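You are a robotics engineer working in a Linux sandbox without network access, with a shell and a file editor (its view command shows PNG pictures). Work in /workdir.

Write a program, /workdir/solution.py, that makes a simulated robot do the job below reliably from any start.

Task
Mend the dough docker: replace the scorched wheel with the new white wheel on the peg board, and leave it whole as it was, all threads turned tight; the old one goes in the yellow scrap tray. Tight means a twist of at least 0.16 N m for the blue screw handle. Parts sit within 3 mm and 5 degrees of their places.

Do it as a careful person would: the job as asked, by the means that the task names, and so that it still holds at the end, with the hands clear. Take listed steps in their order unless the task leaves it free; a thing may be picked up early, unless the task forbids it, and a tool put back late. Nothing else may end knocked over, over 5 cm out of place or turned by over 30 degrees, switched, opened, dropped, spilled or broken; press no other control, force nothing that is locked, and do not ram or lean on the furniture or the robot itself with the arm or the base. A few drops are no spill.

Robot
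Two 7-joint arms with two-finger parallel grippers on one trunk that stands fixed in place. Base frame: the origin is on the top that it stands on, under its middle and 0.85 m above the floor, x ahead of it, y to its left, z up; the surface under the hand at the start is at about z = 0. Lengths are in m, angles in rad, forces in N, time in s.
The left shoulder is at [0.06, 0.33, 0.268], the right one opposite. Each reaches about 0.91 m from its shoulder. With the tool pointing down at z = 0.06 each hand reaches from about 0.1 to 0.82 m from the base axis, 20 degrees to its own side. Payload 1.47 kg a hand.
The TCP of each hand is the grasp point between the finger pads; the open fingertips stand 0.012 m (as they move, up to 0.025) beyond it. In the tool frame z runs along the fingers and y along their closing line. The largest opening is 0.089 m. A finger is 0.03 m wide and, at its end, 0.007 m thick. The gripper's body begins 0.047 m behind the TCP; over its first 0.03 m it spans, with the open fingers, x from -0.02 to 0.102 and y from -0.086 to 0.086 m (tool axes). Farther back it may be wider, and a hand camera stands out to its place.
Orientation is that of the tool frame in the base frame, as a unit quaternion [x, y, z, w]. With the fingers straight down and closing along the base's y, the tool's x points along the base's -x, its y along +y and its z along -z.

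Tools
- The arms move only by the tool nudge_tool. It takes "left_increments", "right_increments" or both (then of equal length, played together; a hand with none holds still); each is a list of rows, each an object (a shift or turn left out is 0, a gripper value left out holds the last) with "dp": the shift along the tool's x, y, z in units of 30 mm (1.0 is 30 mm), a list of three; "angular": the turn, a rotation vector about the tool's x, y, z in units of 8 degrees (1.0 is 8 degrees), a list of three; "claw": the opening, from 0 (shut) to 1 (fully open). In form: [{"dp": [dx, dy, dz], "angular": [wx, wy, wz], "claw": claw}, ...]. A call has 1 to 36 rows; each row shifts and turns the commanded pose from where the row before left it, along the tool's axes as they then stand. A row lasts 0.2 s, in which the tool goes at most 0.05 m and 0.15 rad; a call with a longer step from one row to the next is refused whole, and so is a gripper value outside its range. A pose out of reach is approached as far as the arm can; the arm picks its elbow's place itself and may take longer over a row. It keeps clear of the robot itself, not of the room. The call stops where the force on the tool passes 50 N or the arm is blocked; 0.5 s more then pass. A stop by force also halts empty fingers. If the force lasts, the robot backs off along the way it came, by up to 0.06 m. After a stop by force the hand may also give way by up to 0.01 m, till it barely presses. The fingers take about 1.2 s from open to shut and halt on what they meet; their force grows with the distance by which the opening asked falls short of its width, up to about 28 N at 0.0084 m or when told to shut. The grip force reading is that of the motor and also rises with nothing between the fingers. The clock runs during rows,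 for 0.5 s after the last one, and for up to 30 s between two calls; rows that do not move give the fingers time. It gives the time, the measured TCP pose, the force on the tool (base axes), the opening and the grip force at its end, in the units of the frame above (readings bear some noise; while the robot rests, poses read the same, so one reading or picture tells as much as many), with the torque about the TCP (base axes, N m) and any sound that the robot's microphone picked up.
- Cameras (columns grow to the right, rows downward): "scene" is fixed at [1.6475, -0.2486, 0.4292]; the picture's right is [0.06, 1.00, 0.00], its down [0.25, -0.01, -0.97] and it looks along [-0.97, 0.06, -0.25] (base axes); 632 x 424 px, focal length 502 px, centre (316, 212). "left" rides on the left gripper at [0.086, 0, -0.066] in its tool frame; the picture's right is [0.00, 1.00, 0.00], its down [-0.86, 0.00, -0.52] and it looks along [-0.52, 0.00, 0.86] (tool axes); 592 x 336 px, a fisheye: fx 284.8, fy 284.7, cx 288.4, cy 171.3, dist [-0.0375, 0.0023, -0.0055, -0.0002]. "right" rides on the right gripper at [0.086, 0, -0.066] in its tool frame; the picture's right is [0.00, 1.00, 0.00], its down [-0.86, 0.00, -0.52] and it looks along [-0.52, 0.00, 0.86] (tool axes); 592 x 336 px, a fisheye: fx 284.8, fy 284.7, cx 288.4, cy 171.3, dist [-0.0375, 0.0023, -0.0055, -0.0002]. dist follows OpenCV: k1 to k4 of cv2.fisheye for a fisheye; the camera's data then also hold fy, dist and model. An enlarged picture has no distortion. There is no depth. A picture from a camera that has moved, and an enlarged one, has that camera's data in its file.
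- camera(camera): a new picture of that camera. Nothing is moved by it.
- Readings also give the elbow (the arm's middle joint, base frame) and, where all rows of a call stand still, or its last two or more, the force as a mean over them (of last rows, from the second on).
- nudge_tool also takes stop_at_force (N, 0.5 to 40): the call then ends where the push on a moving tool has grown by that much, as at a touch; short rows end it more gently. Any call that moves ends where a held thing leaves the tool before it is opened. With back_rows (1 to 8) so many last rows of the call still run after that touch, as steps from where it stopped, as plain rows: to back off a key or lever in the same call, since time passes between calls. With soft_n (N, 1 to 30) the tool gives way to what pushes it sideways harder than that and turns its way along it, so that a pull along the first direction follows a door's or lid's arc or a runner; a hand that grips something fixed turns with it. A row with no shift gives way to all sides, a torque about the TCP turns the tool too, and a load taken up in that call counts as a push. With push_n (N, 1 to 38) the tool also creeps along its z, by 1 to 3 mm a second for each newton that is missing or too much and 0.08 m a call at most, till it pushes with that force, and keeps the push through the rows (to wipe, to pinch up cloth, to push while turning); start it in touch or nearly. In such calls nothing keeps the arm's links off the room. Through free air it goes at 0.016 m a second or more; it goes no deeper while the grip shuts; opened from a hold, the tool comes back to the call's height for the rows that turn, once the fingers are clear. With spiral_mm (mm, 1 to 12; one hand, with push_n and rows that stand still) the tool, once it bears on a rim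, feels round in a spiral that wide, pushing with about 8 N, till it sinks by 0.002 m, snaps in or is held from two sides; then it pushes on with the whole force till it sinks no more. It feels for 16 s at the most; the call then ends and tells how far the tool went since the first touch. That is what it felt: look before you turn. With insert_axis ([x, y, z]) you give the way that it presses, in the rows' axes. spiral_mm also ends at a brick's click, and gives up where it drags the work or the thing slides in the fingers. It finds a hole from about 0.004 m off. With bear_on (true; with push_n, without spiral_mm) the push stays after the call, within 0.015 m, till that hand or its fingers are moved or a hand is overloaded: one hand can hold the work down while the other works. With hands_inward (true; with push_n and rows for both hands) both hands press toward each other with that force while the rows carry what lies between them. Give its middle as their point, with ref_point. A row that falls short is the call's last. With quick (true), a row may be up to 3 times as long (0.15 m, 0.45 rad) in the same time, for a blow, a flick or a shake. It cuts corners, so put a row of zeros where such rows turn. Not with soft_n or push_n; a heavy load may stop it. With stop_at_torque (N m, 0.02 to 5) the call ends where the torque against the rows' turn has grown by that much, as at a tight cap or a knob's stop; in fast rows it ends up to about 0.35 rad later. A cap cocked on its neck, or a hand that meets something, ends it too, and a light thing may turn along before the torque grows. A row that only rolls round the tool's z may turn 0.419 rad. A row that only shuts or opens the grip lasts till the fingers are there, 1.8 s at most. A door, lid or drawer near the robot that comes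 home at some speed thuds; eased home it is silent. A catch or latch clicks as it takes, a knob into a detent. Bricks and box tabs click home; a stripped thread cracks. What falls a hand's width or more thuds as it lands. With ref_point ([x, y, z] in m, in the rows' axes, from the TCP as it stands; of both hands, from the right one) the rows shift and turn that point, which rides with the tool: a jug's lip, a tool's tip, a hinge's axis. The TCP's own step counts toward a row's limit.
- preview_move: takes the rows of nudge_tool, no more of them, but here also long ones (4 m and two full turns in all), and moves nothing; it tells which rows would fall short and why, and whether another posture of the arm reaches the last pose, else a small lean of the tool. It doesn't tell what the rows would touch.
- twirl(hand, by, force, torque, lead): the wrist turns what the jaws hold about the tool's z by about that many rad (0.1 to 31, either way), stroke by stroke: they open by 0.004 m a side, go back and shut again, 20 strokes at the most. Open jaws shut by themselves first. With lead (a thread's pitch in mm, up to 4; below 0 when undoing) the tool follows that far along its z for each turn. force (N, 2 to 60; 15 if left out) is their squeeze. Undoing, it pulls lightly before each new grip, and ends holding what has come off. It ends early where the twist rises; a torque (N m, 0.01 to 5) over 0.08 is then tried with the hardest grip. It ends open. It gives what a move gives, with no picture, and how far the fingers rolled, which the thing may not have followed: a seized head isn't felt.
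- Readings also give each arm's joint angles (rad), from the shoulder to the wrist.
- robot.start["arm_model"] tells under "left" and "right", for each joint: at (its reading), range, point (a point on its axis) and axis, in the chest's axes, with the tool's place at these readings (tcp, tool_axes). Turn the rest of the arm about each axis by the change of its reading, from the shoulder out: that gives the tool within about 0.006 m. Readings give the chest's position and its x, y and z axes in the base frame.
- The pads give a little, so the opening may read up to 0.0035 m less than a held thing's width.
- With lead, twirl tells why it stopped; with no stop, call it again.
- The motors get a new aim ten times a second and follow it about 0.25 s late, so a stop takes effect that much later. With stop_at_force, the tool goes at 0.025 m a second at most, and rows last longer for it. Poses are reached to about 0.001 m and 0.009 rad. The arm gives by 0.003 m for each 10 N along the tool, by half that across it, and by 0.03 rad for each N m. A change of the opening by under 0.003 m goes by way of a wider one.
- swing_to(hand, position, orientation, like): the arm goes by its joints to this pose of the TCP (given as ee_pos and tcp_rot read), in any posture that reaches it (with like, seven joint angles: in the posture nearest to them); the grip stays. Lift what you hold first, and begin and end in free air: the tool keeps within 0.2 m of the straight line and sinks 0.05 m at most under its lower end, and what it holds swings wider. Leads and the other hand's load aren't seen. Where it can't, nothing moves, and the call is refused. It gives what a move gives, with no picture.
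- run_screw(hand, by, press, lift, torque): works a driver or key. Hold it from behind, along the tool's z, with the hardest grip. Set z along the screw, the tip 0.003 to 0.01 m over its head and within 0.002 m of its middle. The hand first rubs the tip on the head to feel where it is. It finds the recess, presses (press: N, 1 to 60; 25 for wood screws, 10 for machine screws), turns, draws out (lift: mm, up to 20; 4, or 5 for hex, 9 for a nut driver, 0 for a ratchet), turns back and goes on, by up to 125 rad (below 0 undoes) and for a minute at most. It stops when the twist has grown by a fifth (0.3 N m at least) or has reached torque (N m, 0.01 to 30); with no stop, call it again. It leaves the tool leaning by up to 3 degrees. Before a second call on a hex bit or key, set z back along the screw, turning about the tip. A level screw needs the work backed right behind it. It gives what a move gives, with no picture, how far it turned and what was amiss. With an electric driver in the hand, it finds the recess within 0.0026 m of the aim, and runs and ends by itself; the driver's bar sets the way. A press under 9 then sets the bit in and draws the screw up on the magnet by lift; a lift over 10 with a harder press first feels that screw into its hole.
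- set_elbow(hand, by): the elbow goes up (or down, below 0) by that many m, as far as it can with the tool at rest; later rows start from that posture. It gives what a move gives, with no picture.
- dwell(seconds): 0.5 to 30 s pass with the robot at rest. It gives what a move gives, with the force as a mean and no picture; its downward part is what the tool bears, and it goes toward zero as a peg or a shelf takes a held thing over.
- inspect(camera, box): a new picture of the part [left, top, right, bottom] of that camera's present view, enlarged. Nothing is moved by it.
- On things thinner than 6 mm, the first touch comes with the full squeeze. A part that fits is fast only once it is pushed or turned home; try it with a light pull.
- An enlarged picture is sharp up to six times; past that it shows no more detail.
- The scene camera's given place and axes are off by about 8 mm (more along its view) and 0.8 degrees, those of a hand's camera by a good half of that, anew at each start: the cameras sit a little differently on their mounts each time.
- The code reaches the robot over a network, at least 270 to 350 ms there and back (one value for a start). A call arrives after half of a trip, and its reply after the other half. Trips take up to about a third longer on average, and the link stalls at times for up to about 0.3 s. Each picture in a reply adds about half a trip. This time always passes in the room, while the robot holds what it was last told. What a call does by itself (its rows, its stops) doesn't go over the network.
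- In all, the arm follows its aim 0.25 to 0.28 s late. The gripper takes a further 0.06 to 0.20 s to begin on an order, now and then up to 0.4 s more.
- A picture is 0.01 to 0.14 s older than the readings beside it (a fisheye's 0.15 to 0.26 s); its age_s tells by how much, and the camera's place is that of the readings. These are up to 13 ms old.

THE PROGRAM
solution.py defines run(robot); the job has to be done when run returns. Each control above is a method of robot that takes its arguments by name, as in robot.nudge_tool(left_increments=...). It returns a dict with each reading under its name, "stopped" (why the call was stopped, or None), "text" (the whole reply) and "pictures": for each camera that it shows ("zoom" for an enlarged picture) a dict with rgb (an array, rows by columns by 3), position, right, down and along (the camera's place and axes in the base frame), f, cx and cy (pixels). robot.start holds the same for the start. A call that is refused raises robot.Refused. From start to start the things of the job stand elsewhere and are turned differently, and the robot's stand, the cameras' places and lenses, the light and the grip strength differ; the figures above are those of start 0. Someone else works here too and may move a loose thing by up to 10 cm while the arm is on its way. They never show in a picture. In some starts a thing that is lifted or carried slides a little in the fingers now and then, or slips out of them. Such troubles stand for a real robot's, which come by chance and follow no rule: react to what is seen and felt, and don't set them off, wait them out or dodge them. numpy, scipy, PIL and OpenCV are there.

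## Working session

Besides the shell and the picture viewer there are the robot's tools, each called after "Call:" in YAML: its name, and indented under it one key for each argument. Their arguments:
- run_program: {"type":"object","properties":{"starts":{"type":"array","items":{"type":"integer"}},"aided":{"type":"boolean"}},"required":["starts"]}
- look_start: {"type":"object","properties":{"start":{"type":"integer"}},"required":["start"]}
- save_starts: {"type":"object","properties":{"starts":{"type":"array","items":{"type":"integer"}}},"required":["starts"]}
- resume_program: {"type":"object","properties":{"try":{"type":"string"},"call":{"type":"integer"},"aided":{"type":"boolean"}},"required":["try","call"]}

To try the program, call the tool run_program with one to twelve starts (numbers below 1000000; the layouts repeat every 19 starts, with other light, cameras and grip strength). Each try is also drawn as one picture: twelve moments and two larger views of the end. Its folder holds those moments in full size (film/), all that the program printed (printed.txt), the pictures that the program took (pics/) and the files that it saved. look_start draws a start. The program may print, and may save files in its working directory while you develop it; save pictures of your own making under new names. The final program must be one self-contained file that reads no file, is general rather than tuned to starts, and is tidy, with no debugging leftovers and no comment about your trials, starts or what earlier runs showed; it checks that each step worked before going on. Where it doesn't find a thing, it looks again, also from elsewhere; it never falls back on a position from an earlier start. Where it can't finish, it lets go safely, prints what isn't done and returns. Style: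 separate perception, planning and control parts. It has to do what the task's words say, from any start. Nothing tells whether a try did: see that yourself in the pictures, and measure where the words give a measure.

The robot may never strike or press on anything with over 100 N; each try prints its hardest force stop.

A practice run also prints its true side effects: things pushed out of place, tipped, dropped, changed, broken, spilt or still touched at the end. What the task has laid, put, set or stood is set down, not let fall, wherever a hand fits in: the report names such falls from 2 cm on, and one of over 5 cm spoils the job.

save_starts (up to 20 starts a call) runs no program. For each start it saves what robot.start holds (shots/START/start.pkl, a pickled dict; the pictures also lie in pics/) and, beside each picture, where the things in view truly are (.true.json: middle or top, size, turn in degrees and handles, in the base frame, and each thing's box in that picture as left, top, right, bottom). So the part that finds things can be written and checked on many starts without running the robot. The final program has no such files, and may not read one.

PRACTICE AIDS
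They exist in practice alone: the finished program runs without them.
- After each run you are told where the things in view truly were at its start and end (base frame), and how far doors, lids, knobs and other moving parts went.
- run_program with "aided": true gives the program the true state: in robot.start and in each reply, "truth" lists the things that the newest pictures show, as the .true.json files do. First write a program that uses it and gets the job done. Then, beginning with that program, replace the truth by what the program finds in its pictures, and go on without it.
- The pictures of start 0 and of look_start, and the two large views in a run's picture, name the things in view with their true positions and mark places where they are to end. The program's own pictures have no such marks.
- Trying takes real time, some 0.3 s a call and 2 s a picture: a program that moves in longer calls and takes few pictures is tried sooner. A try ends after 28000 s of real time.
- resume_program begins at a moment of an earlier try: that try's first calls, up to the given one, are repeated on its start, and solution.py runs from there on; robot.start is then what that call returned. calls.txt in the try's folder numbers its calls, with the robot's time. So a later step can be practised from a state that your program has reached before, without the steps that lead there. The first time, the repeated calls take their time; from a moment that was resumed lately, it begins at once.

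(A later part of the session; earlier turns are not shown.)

Call:
run_program:
  starts: [0,1,3,4,5,8,9,11]
  aided: true

```text
start 0: the program crashed; ended at 382 s after 186 calls; force stops 6, the hardest at 76 N; side effects: docker scrap was pushed out of place; picture: runs/008_start0/film.png
truly, at the start (base frame, m): white wheel middle [0.537, -0.014, 0.105], turned 135.0 degrees; red spacer middle [0.537, -0.014, 0.118], turned 135.0 degrees; white wheel middle [0.537, -0.014, 0.131], turned 135.0 degrees; red spacer middle [0.537, -0.014, 0.144], turned 135.0 degrees; white wheel middle [0.537, -0.014, 0.157], turned 135.0 degrees; red spacer middle [0.537, -0.014, 0.169], turned 135.0 degrees; white wheel middle [0.403, 0.084, 0.027], turned 137.0 degrees; red spacer middle [0.537, -0.014, 0.195], turned 135.0 degrees; white wheel middle [0.537, -0.014, 0.208], turned 135.0 degrees; steel collar middle [0.537, -0.014, 0.221], turned 135.0 degrees; blue screw handle middle [0.537, -0.014, 0.267], turned 135.0 degrees; scorched wheel middle [0.537, -0.014, 0.182], turned 135.0 degrees; docker scrap top [0.672, -0.163, 0.004], turned 135.0 degrees
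truly, at the end (base frame, m): white wheel middle [0.537, -0.013, 0.105], turned 134.0 degrees; red spacer middle [0.537, -0.013, 0.118], turned 134.0 degrees; white wheel middle [0.537, -0.013, 0.131], turned 134.0 degrees; red spacer middle [0.537, -0.013, 0.144], turned 134.0 degrees; white wheel middle [0.537, -0.013, 0.157], turned 134.0 degrees; red spacer middle [0.537, -0.013, 0.17], turned 134.0 degrees; white wheel middle [0.415, 0.044, 0.027], turned 114.0 degrees; red spacer middle [0.439, -0.056, 0.013], turned 146.0 degrees; white wheel middle [0.381, -0.03, 0.007], turned 136.0 degrees; steel collar middle [0.431, -0.12, 0.006], turned 136.0 degrees; blue screw handle middle [0.291, 0.051, 0.037], turned 120.0 degrees; scorched wheel middle [0.53, -0.141, 0.011], turned 101.0 degrees; docker scrap top [0.527, -0.136, 0.004], turned 144.0 degrees; docker spindle middle [0.537, -0.014, 0.128], turned 135.0 degrees; peg board middle [0.416, 0.045, 0.015], turned 115.0 degrees; yellow scrap tray middle [0.527, -0.136, 0.013], turned 144.0 degrees
[185 nudge_tool real 3.3 sim 2.6 tot 1148]
Traceback (most recent call last):
  File "solution.py", line 188, in run
    near(zoom(L,'done_'+n,cyl(h,0.03,z0,0.245)),name,np.array([h[0],h[1],z0+H/2]))
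         ~~~~^^^^^^^^^^^^^^^^^^^^^^^^^^^^^^^^^^
  File "solution.py", line 92, in zoom
    return a.snap(tag, pts)
           ~~~~~~^^^^^^^^^^
  File "solution.py", line 67, in snap
    r = s.robot.inspect(camera=s.name, box=[int(b) for b in box]); pic = r['pictures']['zoom']
  File "solution.py", line 22, in call
    t = time.time(); r = getattr(s._r, name)(**k); s.n += 1
                         ~~~~~~~~~~~~~~~~~~~^^^^^
Refused: 830 is not a number from 0 to 336

start 1: the program ran to its end; ended at 467 s after 219 calls; force stops 0; side effects: none; picture: runs/008_start1/film.png
truly, at the start (base frame, m): white wheel middle [0.537, -0.014, 0.105], turned 135.0 degrees; red spacer middle [0.537, -0.014, 0.118], turned 135.0 degrees; white wheel middle [0.537, -0.014, 0.131], turned 135.0 degrees; red spacer middle [0.537, -0.014, 0.144], turned 135.0 degrees; white wheel middle [0.537, -0.014, 0.157], turned 135.0 degrees; white wheel middle [0.473, 0.081, 0.027], turned 124.0 degrees; red spacer middle [0.537, -0.014, 0.195], turned 135.0 degrees; white wheel middle [0.537, -0.014, 0.208], turned 135.0 degrees; steel collar middle [0.537, -0.014, 0.221], turned 135.0 degrees; blue screw handle middle [0.537, -0.014, 0.267], turned 135.0 degrees; scorched wheel middle [0.537, -0.014, 0.182], turned 135.0 degrees; docker scrap top [0.672, -0.163, 0.004], turned 135.0 degrees; docker spindle middle [0.537, -0.014, 0.128], turned 135.0 degrees
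truly, at the end (base frame, m): white wheel middle [0.537, -0.014, 0.105], turned 132.0 degrees; red spacer middle [0.537, -0.014, 0.118], turned 132.0 degrees; white wheel middle [0.537, -0.014, 0.131], turned 132.0 degrees; red spacer middle [0.537, -0.014, 0.144], turned 132.0 degrees; white wheel middle [0.537, -0.014, 0.157], turned 132.0 degrees; red spacer middle [0.537, -0.014, 0.169], turned 132.0 degrees; white wheel middle [0.537, -0.014, 0.182], turned 132.0 degrees; red spacer middle [0.538, -0.014, 0.195], turned 132.0 degrees; white wheel middle [0.538, -0.014, 0.208], turned 132.0 degrees; steel collar middle [0.538, -0.014, 0.221], turned 133.0 degrees; blue screw handle middle [0.537, -0.014, 0.267], turned 13.0 degrees; scorched wheel middle [0.672, -0.162, 0.011], turned 92.0 degrees; docker scrap top [0.672, -0.162, 0.004], turned 135.0 degrees; docker spindle middle [0.537, -0.014, 0.128], turned 132.0 degrees; peg board middle [0.473, 0.081, 0.015], turned 124.0 degrees; yellow scrap tray middle [0.672, -0.162, 0.013], turned 135.0 degrees
[219 inspect real 1.8 sim 0.0 tot 1739]

start 3: the program ran to its end; ended at 480 s after 221 calls; force stops 0; side effects: none; picture: runs/008_start3/film.png
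truly, at the start (base frame, m): white wheel middle [0.431, 0.021, 0.105], turned 135.0 degrees; white wheel middle [0.431, 0.021, 0.131], turned 135.0 degrees; white wheel middle [0.431, 0.021, 0.157], turned 135.0 degrees; white wheel middle [0.316, 0.076, 0.027], turned 142.0 degrees; white wheel middle [0.431, 0.021, 0.208], turned 135.0 degrees; steel collar middle [0.431, 0.021, 0.221], turned 135.0 degrees; blue screw handle middle [0.431, 0.021, 0.267], turned 135.0 degrees; scorched wheel middle [0.431, 0.021, 0.182], turned 135.0 degrees; docker scrap top [0.566, -0.127, 0.004], turned 135.0 degrees
truly, at the end (base frame, m): white wheel middle [0.431, 0.021, 0.105], turned 132.0 degrees; red spacer middle [0.431, 0.021, 0.118], turned 132.0 degrees; white wheel middle [0.431, 0.021, 0.131], turned 132.0 degrees; red spacer middle [0.431, 0.021, 0.144], turned 132.0 degrees; white wheel middle [0.431, 0.021, 0.157], turned 132.0 degrees; red spacer middle [0.431, 0.021, 0.169], turned 132.0 degrees; white wheel middle [0.431, 0.021, 0.182], turned 133.0 degrees; red spacer middle [0.431, 0.021, 0.195], turned 127.0 degrees; white wheel middle [0.431, 0.021, 0.208], turned 130.0 degrees; steel collar middle [0.432, 0.022, 0.221], turned 133.0 degrees; blue screw handle middle [0.431, 0.021, 0.267], turned 10.0 degrees; scorched wheel middle [0.566, -0.128, 0.011], turned 90.0 degrees; docker scrap top [0.566, -0.127, 0.004], turned 135.0 degrees; docker spindle middle [0.431, 0.021, 0.128], turned 132.0 degrees; peg board middle [0.316, 0.076, 0.015], turned 142.0 degrees; yellow scrap tray middle [0.566, -0.127, 0.013], turned 135.0 degrees
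[221 inspect real 1.8 sim 0.0 tot 1881]

start 4: the program crashed; ended at 81 s after 30 calls; force stops 0; side effects: none; picture: runs/008_start4/film.png
truly, at the start (base frame, m): white wheel middle [0.608, 0.057, 0.105], turned 135.0 degrees; red spacer middle [0.608, 0.057, 0.118], turned 135.0 degrees; white wheel middle [0.608, 0.057, 0.131], turned 135.0 degrees; red spacer middle [0.608, 0.057, 0.144], turned 135.0 degrees; white wheel middle [0.608, 0.057, 0.157], turned 135.0 degrees; red spacer middle [0.608, 0.057, 0.169], turned 135.0 degrees; white wheel middle [0.396, 0.099, 0.027], turned 118.0 degrees; red spacer middle [0.608, 0.057, 0.195], turned 135.0 degrees; white wheel middle [0.608, 0.057, 0.208], turned 135.0 degrees; steel collar middle [0.608, 0.057, 0.221], turned 135.0 degrees; blue screw handle middle [0.608, 0.057, 0.267], turned 135.0 degrees; scorched wheel middle [0.608, 0.057, 0.182], turned 135.0 degrees; docker scrap top [0.742, -0.092, 0.004], turned 135.0 degrees
truly, at the end (base frame, m): white wheel middle [0.608, 0.056, 0.105], turned 135.0 degrees; red spacer middle [0.608, 0.056, 0.118], turned 135.0 degrees; white wheel middle [0.608, 0.056, 0.131], turned 135.0 degrees; red spacer middle [0.608, 0.056, 0.144], turned 135.0 degrees; white wheel middle [0.608, 0.056, 0.157], turned 135.0 degrees; red spacer middle [0.608, 0.056, 0.169], turned 135.0 degrees; white wheel middle [0.396, 0.099, 0.027], turned 118.0 degrees; red spacer middle [0.608, 0.056, 0.195], turned 135.0 degrees; white wheel middle [0.608, 0.056, 0.208], turned 135.0 degrees; steel collar middle [0.608, 0.056, 0.221], turned 134.0 degrees; blue screw handle middle [0.608, 0.057, 0.274], turned 96.0 degrees; scorched wheel middle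 [0.608, 0.056, 0.182], turned 135.0 degrees; docker scrap top [0.742, -0.092, 0.004], turned 135.0 degrees; docker spindle middle [0.608, 0.057, 0.128], turned 135.0 degrees; syrup jug middle [0.163, -0.445, 0.05], turned -25.0 degrees; peg board middle [0.396, 0.099, 0.015], turned 118.0 degrees
[29 camera real 2.2 sim 0.0 tot 499]
Traceback (most recent call last):
  File "solution.py", line 144, in run
    L.run([{}]*2); L.snap('table_handle_full'); zoom(L,'table_handle',cyl(s,0.02,0,0.075))
                                                ~~~~^^^^^^^^^^^^^^^^^^^^^^^^^^^^^^^^^^^^^^
  File "solution.py", line 92, in zoom
    return a.snap(tag, pts)
           ~~~~~~^^^^^^^^^^
  File "solution.py", line 67, in snap
    r = s.robot.inspect(camera=s.name, box=[int(b) for b in box]); pic = r['pictures']['zoom']
  File "solution.py", line 22, in call
    t = time.time(); r = getattr(s._r, name)(**k); s.n += 1
                         ~~~~~~~~~~~~~~~~~~~^^^^^
Refused: -11 is not a number from 0 to 336

start 5: the program ran to its end; ended at 442 s after 207 calls; force stops 0; side effects: none; picture: runs/008_start5/film.png
truly, at the start (base frame, m): white wheel middle [0.431, 0.021, 0.105], turned 135.0 degrees; red spacer middle [0.431, 0.021, 0.118], turned 135.0 degrees; white wheel middle [0.431, 0.021, 0.131], turned 135.0 degrees; red spacer middle [0.431, 0.021, 0.144], turned 135.0 degrees; white wheel middle [0.431, 0.021, 0.157], turned 135.0 degrees; red spacer middle [0.431, 0.021, 0.169], turned 135.0 degrees; white wheel middle [0.317, 0.128, 0.027], turned 116.0 degrees; red spacer middle [0.431, 0.021, 0.195], turned 135.0 degrees; white wheel middle [0.431, 0.021, 0.208], turned 135.0 degrees; steel collar middle [0.431, 0.021, 0.221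], turned 135.0 degrees; blue screw handle middle [0.431, 0.021, 0.267], turned 135.0 degrees; scorched wheel middle [0.431, 0.021, 0.182], turned 135.0 degrees; docker scrap top [0.566, -0.127, 0.004], turned 135.0 degrees; docker spindle middle [0.431, 0.021, 0.128], turned 135.0 degrees; peg board middle [0.317, 0.128, 0.015], turned 116.0 degrees
truly, at the end (base frame, m): white wheel middle [0.431, 0.021, 0.105], turned 132.0 degrees; red spacer middle [0.431, 0.021, 0.118], turned 132.0 degrees; white wheel middle [0.431, 0.021, 0.131], turned 132.0 degrees; red spacer middle [0.431, 0.021, 0.144], turned 132.0 degrees; white wheel middle [0.431, 0.021, 0.157], turned 132.0 degrees; red spacer middle [0.431, 0.021, 0.169], turned 132.0 degrees; white wheel middle [0.431, 0.021, 0.182], turned 99.0 degrees; red spacer middle [0.431, 0.021, 0.195], turned 131.0 degrees; white wheel middle [0.431, 0.022, 0.208], turned 129.0 degrees; steel collar middle [0.431, 0.021, 0.221], turned 132.0 degrees; blue screw handle middle [0.431, 0.021, 0.267], turned 8.0 degrees; scorched wheel middle [0.566, -0.127, 0.011], turned 93.0 degrees; docker scrap top [0.566, -0.127, 0.004], turned 135.0 degrees; docker spindle middle [0.431, 0.021, 0.128], turned 132.0 degrees; peg board middle [0.317, 0.128, 0.015], turned 116.0 degrees; yellow scrap tray middle [0.566, -0.127, 0.013], turned 135.0 degrees
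[207 inspect real 1.8 sim 0.0 tot 1651]

start 8: the program crashed; ended at 343 s after 183 calls; force stops 1, the hardest at 81 N; side effects: none; picture: runs/008_start8/film.png
truly, at the start (base frame, m): white wheel middle [0.608, 0.057, 0.105], turned 135.0 degrees; red spacer middle [0.608, 0.057, 0.118], turned 135.0 degrees; white wheel middle [0.608, 0.057, 0.131], turned 135.0 degrees; red spacer middle [0.608, 0.057, 0.144], turned 135.0 degrees; white wheel middle [0.608, 0.057, 0.157], turned 135.0 degrees; white wheel middle [0.432, 0.032, 0.027], turned 134.0 degrees; red spacer middle [0.608, 0.057, 0.195], turned 135.0 degrees; white wheel middle [0.608, 0.057, 0.208], turned 135.0 degrees; steel collar middle [0.608, 0.057, 0.221], turned 135.0 degrees; blue screw handle middle [0.608, 0.057, 0.267], turned 135.0 degrees; scorched wheel middle [0.608, 0.057, 0.182], turned 135.0 degrees; docker scrap top [0.742, -0.092, 0.004], turned 135.0 degrees
truly, at the end (base frame, m): white wheel middle [0.607, 0.057, 0.105], turned 134.0 degrees; red spacer middle [0.607, 0.057, 0.118], turned 134.0 degrees; white wheel middle [0.607, 0.057, 0.131], turned 135.0 degrees; red spacer middle [0.607, 0.057, 0.144], turned 135.0 degrees; white wheel middle [0.607, 0.057, 0.157], turned 135.0 degrees; red spacer middle [0.607, 0.057, 0.169], turned 135.0 degrees; white wheel middle [0.607, 0.057, 0.182], turned 135.0 degrees; red spacer middle [0.607, 0.057, 0.195], turned 135.0 degrees; white wheel middle [0.51, -0.061, 0.007], turned 138.0 degrees; steel collar middle [0.608, 0.056, 0.207], turned 135.0 degrees; blue screw handle middle [0.39, -0.071, 0.037], turned 120.0 degrees; scorched wheel middle [0.742, -0.089, 0.011], turned 100.0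 degrees; docker scrap top [0.742, -0.092, 0.004], turned 135.0 degrees; yellow scrap tray middle [0.742, -0.092, 0.013], turned 135.0 degrees; docker spindle middle [0.608, 0.057, 0.128], turned 135.0 degrees; dough docker leaflet middle [0.92, -0.328, 0.133], turned 136.0 degrees
[182 nudge_tool real 3.5 sim 2.5 tot 1129]
Traceback (most recent call last):
  File "solution.py", line 197, in run
    t = near(zoom(L,'over_handle',cyl(h,0.017,0.24,0.32)),'blue screw handle',h)
             ~~~~^^^^^^^^^^^^^^^^^^^^^^^^^^^^^^^^^^^^^^^^
  File "solution.py", line 92, in zoom
    return a.snap(tag, pts)
           ~~~~~~^^^^^^^^^^
  File "solution.py", line 67, in snap
    r = s.robot.inspect(camera=s.name, box=[int(b) for b in box]); pic = r['pictures']['zoom']
  File "solution.py", line 22, in call
    t = time.time(); r = getattr(s._r, name)(**k); s.n += 1
                         ~~~~~~~~~~~~~~~~~~~^^^^^
Refused: -22 is not a number from 0 to 592

start 9: the program crashed; ended at 335 s after 165 calls; force stops 0; side effects: none; picture: runs/008_start9/film.png
truly, at the start (base frame, m): white wheel middle [0.467, -0.014, 0.105], turned 135.0 degrees; red spacer middle [0.467, -0.014, 0.118], turned 135.0 degrees; white wheel middle [0.467, -0.014, 0.131], turned 135.0 degrees; red spacer middle [0.467, -0.014, 0.144], turned 135.0 degrees; white wheel middle [0.467, -0.014, 0.157], turned 135.0 degrees; red spacer middle [0.467, -0.014, 0.169], turned 135.0 degrees; white wheel middle [0.317, 0.159, 0.027], turned 162.0 degrees; red spacer middle [0.467, -0.014, 0.195], turned 135.0 degrees; white wheel middle [0.467, -0.014, 0.208], turned 135.0 degrees; steel collar middle [0.467, -0.014, 0.221], turned 135.0 degrees; blue screw handle middle [0.467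, -0.014, 0.267], turned 135.0 degrees; scorched wheel middle [0.467, -0.014, 0.182], turned 135.0 degrees; docker scrap top [0.601, -0.163, 0.004], turned 135.0 degrees; docker spindle middle [0.467, -0.014, 0.128], turned 135.0 degrees
truly, at the end (base frame, m): white wheel middle [0.467, -0.014, 0.105], turned 137.0 degrees; red spacer middle [0.467, -0.014, 0.118], turned 137.0 degrees; white wheel middle [0.467, -0.014, 0.131], turned 137.0 degrees; red spacer middle [0.467, -0.014, 0.144], turned 137.0 degrees; white wheel middle [0.467, -0.014, 0.157], turned 137.0 degrees; red spacer middle [0.467, -0.014, 0.169], turned 137.0 degrees; white wheel middle [0.467, -0.014, 0.182], turned 167.0 degrees; red spacer middle [0.467, -0.014, 0.195], turned 137.0 degrees; white wheel middle [0.466, -0.014, 0.208], turned 136.0 degrees; steel collar middle [0.363, -0.125, 0.017], turned -151.0 degrees; blue screw handle middle [0.22, 0.09, 0.037], turned 120.0 degrees; scorched wheel middle [0.601, -0.163, 0.011], turned 93.0 degrees; docker scrap top [0.601, -0.162, 0.004], turned 135.0 degrees; docker spindle middle [0.467, -0.014, 0.128], turned 137.0 degrees; yellow scrap tray middle [0.601, -0.162, 0.013], turned 135.0 degrees; peg board middle [0.317, 0.159, 0.015], turned 162.0 degrees
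[164 nudge_tool real 3.3 sim 2.9 tot 1009]
Traceback (most recent call last):
  File "solution.py", line 188, in run
    near(zoom(L,'done_'+n,cyl(h,0.03,z0,0.245)),name,np.array([h[0],h[1],z0+H/2]))
         ~~~~^^^^^^^^^^^^^^^^^^^^^^^^^^^^^^^^^^
  File "solution.py", line 92, in zoom
    return a.snap(tag, pts)
           ~~~~~~^^^^^^^^^^
  File "solution.py", line 67, in snap
    r = s.robot.inspect(camera=s.name, box=[int(b) for b in box]); pic = r['pictures']['zoom']
  File "solution.py", line 22, in call
    t = time.time(); r = getattr(s._r, name)(**k); s.n += 1
                         ~~~~~~~~~~~~~~~~~~~^^^^^
Refused: -7 is not a number from 0 to 336

start 11: the program ran to its end; ended at 458 s after 213 calls; force stops 0; side effects: none; picture: runs/008_start11/film.png
truly, at the start (base frame, m): white wheel middle [0.431, -0.05, 0.105], turned 135.0 degrees; white wheel middle [0.431, -0.05, 0.131], turned 135.0 degrees; white wheel middle [0.431, -0.05, 0.157], turned 135.0 degrees; red spacer middle [0.431, -0.05, 0.169], turned 135.0 degrees; white wheel middle [0.295, 0.005, 0.027], turned 107.0 degrees; red spacer middle [0.431, -0.05, 0.195], turned 135.0 degrees; white wheel middle [0.431, -0.05, 0.208], turned 135.0 degrees; steel collar middle [0.431, -0.05, 0.221], turned 135.0 degrees; blue screw handle middle [0.431, -0.05, 0.267], turned 135.0 degrees; scorched wheel middle [0.431, -0.05, 0.182], turned 135.0 degrees; docker scrap top [0.566, -0.198, 0.004], turned 135.0 degrees; docker spindle middle [0.431, -0.05, 0.128], turned 135.0 degrees
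truly, at the end (base frame, m): white wheel middle [0.431, -0.05, 0.105], turned 132.0 degrees; red spacer middle [0.431, -0.05, 0.118], turned 132.0 degrees; white wheel middle [0.431, -0.05, 0.131], turned 132.0 degrees; red spacer middle [0.431, -0.05, 0.144], turned 132.0 degrees; white wheel middle [0.431, -0.05, 0.157], turned 132.0 degrees; red spacer middle [0.431, -0.049, 0.169], turned 132.0 degrees; white wheel middle [0.432, -0.05, 0.182], turned 102.0 degrees; red spacer middle [0.431, -0.05, 0.195], turned 144.0 degrees; white wheel middle [0.432, -0.049, 0.208], turned 132.0 degrees; steel collar middle [0.431, -0.049, 0.221], turned 132.0 degrees; blue screw handle middle [0.431, -0.05, 0.267], turned 16.0 degrees; scorched wheel middle [0.567, -0.2, 0.011], turned 90.0 degrees; docker scrap top [0.566, -0.198, 0.004], turned 135.0 degrees; docker spindle middle [0.431, -0.05, 0.128], turned 132.0 degrees; peg board middle [0.295, 0.005, 0.015], turned 107.0 degrees; yellow scrap tray middle [0.566, -0.198, 0.013], turned 135.0 degrees
[213 inspect real 1.9 sim 0.0 tot 1778]
```

```bash
cd /workdir; cat > dev/lg.sh <<'E'
sed -e 's/nudge_tool real [0-9.]* sim [0-9.]* tot [0-9]*//; s/ q [-0-9. ]*/ /; s/the force on the tool changed.*//; s/  */ /g; s/\] \[[-0-9. ]*\] f/] f/; s/ tq \[[^]]*, / tq /; s/ (left hand)//; s/ left / /' $1 | grep -v -E '^(left|right_|chest|clock)' | grep -v ' fix ' | cut -c1-260
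E
echo "== 4"; bash dev/lg.sh runs/008_start4/log.txt | tail -12; echo "== 9"; bash dev/lg.sh runs/008_start9/log.txt | tail -14; echo "== 8"; bash dev/lg.sh runs/008_start8/log.txt | grep -n -E 'truth|stopped' | tail -24 | cut -c1-230; echo "== 0"; bash dev/lg.sh runs/008_start0/log.txt | sed -n '/carry right/,$p' | grep -E 'truth|stopped|^\[ 0' | head -30 | cut -c1-250
```

```text
== 4
[17 ] stroke [0.6066 0.0557 0.299 ] err [-0.4 0.1 2.3] f [ 0.3 -0.1 0.2] tq 0.02] w 0.0259 18.3 
[18 ] back [0.6077 0.0557 0.2993] err [0.7 0.1 2.6] f [-0.2 -0.2 0.5] tq -0.01] w 0.0423 0.0 
[19 ] stroke [0.6073 0.0554 0.3002] err [ 0.3 -0.2 2.4] f [-0.9 1.4 2.7] tq 0.0] w 0.0261 17.5 
[20 ] back [0.6074 0.0558 0.2998] err [0.4 0.2 2. ] f [ 0.3 -0.1 -0.1] tq -0.01] w 0.0415 0.1 
[21 ] stroke [0.6076 0.056 0.301 ] err [0.6 0.4 2.2] f [-0.2 0.3 -2.4] tq 0.01] w 0.026 16.8 
[22 ] pull [0.6077 0.0559 0.3046] err [0.7 0.3 1.8] f [ 0.4 -0.4 -5.1] tq 0.03] w 0.026 16.3 
[23 ] lift [0.6078 0.0563 0.326 ] err [0.8 0.7 3.2] f [ 0. 0.2 -5.2] tq -0.03] w 0.026 27.3 
 truth blue screw handle [0.609, 0.055, 0.298] 75.0 0
[25 ] carry [0.5438 0.1062 0.3285] err [ 143.8 -103.8 255.5] f [ 0.2 -0.5 0.5] tq 0.0] w 0.0002 18.6 stopped in row 4: the held thing left the tool; the commanded pose is now the measured one 
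[26 ] guard [0.5437 0.1046 0.3121] err [ 143.7 -105.4 253.1] [ 1.000e-01 -9.000e-01 -1.047e+02] f [-0.5 0.4 0.1] tq 0.0] w 0.0002 23.0 
[27 ] leave [0.5435 0.1073 0.4034] err [ 143.5 -102.7 253.4] [ 1.000e-01 -9.000e-01 -1.047e+02] f [-0.3 -0.3 -0.7] tq -0.03] w 0.0452 0.1 
[28 ] [0.5435 0.1072 0.4033] err [ 143.5 -102.8 253.3] [ 1.000e-01 -9.000e-01 -1.047e+02] f [ 0.5 -0.2 0. ] tq 0.0] w 0.0452 0.1 
== 9
[147 ] leave [ 0.4653 -0.0123 0.2905] err [0.1 2.1 0.5] f [ 1.3 0.2 -0.2] tq 0.0] w 0.0721 0.0 
 truth white wheel [0.466, -0.014, 0.208] 136.0 0
[149 ] [ 0.3616 -0.1185 0.1008] err [1.6 1.5 0.8] f [0. 0.1 0.3] tq 0.0] w 0.0519 0.0 
 truth steel collar [0.36, -0.12, 0.006] 138.0 0
[151 ] settle [ 0.361 -0.1182 0.0281] err [1. 1.8 1.7] f [-0.2 -0.2 0.4] tq -0.01] w 0.0519 0.2 
 truth steel collar [0.36, -0.12, 0.006] 138.0 0
[155 ] close [ 0.36 -0.1207 0.0261] err [0.7 1.1 0.8] f [ 0.8 0.5 -0.6] tq -0.01] w 0.0333 28.1 
[156 ] lift [ 0.3608 -0.1187 0.2866] err [0.8 1.3 0.2] f [0.3 0.7 0. ] tq -0.03] w 0.0 16.8 stopped in row 10: the held thing left the tool; the commanded pose is now the measured one ['heard: thud']
[157 ] settle [ 0.4666 -0.0108 0.2797] err [-0.1 3.3 0.3] f [0.8 0. 0.5] tq -0.01] w 0.0 16.8 
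 truth steel collar [0.363, -0.125, 0.017] -151.0 90
[161 ] [0.5676 0.098 0.2792] err [-2.4 4.2 0.3] f [ 0.3 -0.4 -0.2] tq 0.01] w 0.0 16.9 
[162 ] thread [0.5701 0.0964 0.2487] err [0.1 2.6 1.3] f [0. 0.3 1. ] tq 0.02] w 0.0 17.0 
[163 ] guard [0.5697 0.0964 0.2384] err [-0.3 2.6 1. ] f [-0.5 -0.1 0.8] tq -0.03] w 0.0 17.0 
[164 ] leave [0.57 0.096 0.2913] err [0. 2.2 1.3] f [ 0.2 -0.2 0.2] tq -0.01] w 0.052 0.0 
== 8
70: truth scorched wheel [0.608, 0.056, 0.183] 137.0 0
72: truth scorched wheel [0.608, 0.056, 0.27] 137.0 0
79: truth scorched wheel [0.742, -0.089, 0.011] 100.0 0
82: truth white wheel [0.432, 0.032, 0.027] 134.0 0
84: truth white wheel [0.432, 0.032, 0.027] 134.0 0
88: truth white wheel [0.608, 0.057, 0.26] 135.0 0
90:[117 ] guard [0.6078 0.0544 0.1993] err [1.1 0. 4. ] f [-0.7 0.1 1.2] tq 0.01] w 0.0541 27.0 stopped in row 8: 
92: truth white wheel [0.608, 0.056, 0.183] 136.0 0
94: truth red spacer [0.401, 0.14, 0.006] 137.0 0
96: truth red spacer [0.401, 0.14, 0.006] 137.0 0
100: truth red spacer [0.608, 0.056, 0.258] 137.0 0
102:[133 ] guard [0.6089 0.056 0.2173] err [1.2 1.3 5.3] f [-0.5 -0.1 1.3] tq -0.01] w 0.0251 27.4 stopped in row 7: 
104: truth red spacer [0.609, 0.056, 0.195] 137.0 0
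106: truth white wheel [0.51, -0.061, 0.007] 138.0 0
108: truth white wheel [0.51, -0.061, 0.007] 138.0 0
111:[144 ] settle [0.5991 0.0434 0.2291] err [ -9. -13.2 -47.8] f [-3.4 -3.9 1.4] tq 0.01] w 0.0 22.1 stopped in row 5: the force on the tool passed its limit at 81 N (the readings are from after the stop); the commanded pose is n
112: truth white wheel [0.607, 0.056, 0.182] 134.0 0
114:[149 ] thread [0.6151 0.0662 0.267 ] err [ -4.3 -11. 35.9] f [ 0.2 -0.5 0.3] tq 0.02] w 0.0 21.6 stopped in row 6: 
116: truth white wheel [0.607, 0.057, 0.182] 135.0 0
118: truth steel collar [0.491, 0.15, 0.006] 137.0 0
120: truth steel collar [0.491, 0.15, 0.006] 137.0 0
124: truth steel collar [0.608, 0.057, 0.258] 137.0 0
128: truth steel collar [0.608, 0.056, 0.207] 135.0 0
130: truth blue screw handle [0.39, -0.071, 0.037] 120.0 0
== 0
[ 0.672 -0.163 0.004]
[99 ] guard right [ 0.669 -0.1603 0.0295] err [-0.9 1.3 6.2] f [-0.2 0.5 0.6] tq 0.03] w 0.0545 27.2 stopped in row 11 (right hand): 
 truth scorched wheel [0.671, -0.163, 0.011] 92.0 0
 truth white wheel [0.403, 0.084, 0.027] 137.0 0
 truth white wheel [0.405, 0.08, 0.031] 140.0 21
 truth white wheel [0.405, 0.083, 0.027] 136.0 0
 truth white wheel [0.414, 0.068, 0.027] 127.0 1
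 truth white wheel [0.411, 0.068, 0.027] 128.0 0
 truth white wheel [0.417, 0.044, 0.027] 112.0 0
 truth white wheel [0.538, -0.014, 0.157] 136.0 0
 truth white wheel [0.538, -0.014, 0.157] 136.0 0
 truth red spacer [0.439, -0.056, 0.013] 146.0 90
 truth red spacer [0.439, -0.056, 0.013] 146.0 90
 truth red spacer [0.537, -0.014, 0.17] 134.0 0
 truth red spacer [0.537, -0.014, 0.17] 134.0 0
[151 ] [0.5556 0.0227 0.2064] err [175.6 52.7 106.4] f [-1.6 0.9 4.5] tq -0.08] w 0.0724 0.1 stopped in row 9: the force on the tool passed its limit at 74 N (the readings are from after the stop); the commanded pose is now the measured one ['stops s
 truth white wheel [0.381, -0.03, 0.007] 136.0 0
[153 ] settle [0.5628 0.0205 0.2063] err [181.8 50.5 182.4] f [0.1 0.6 4.5] tq -0.05] w 0.0724 0.0 stopped in row 3: the force on the tool passed its limit at 76 N (the readings are from after the stop); the commanded pose is now the measured one ['s
 truth white wheel [0.381, -0.03, 0.007] 136.0 0
 truth white wheel [0.537, -0.013, 0.157] 134.0 0
 truth white wheel [0.537, -0.013, 0.157] 134.0 0
 truth steel collar [0.431, -0.12, 0.006] 136.0 0
 truth steel collar [0.431, -0.12, 0.006] 136.0 0
[176 ] lift [ 0.4774 -0.2415 0.0337] err [ 46.4 -121.5 -252.7] f [ 0.6 -1.5 0.8] tq -0.01] w 0.0297 18.8 stopped in row 4: the held thing left the tool; the commanded pose is now the measured one ['stops so far: 7, the hardest at 76 N']
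 truth steel collar [0.431, -0.12, 0.006] 136.0 0
```

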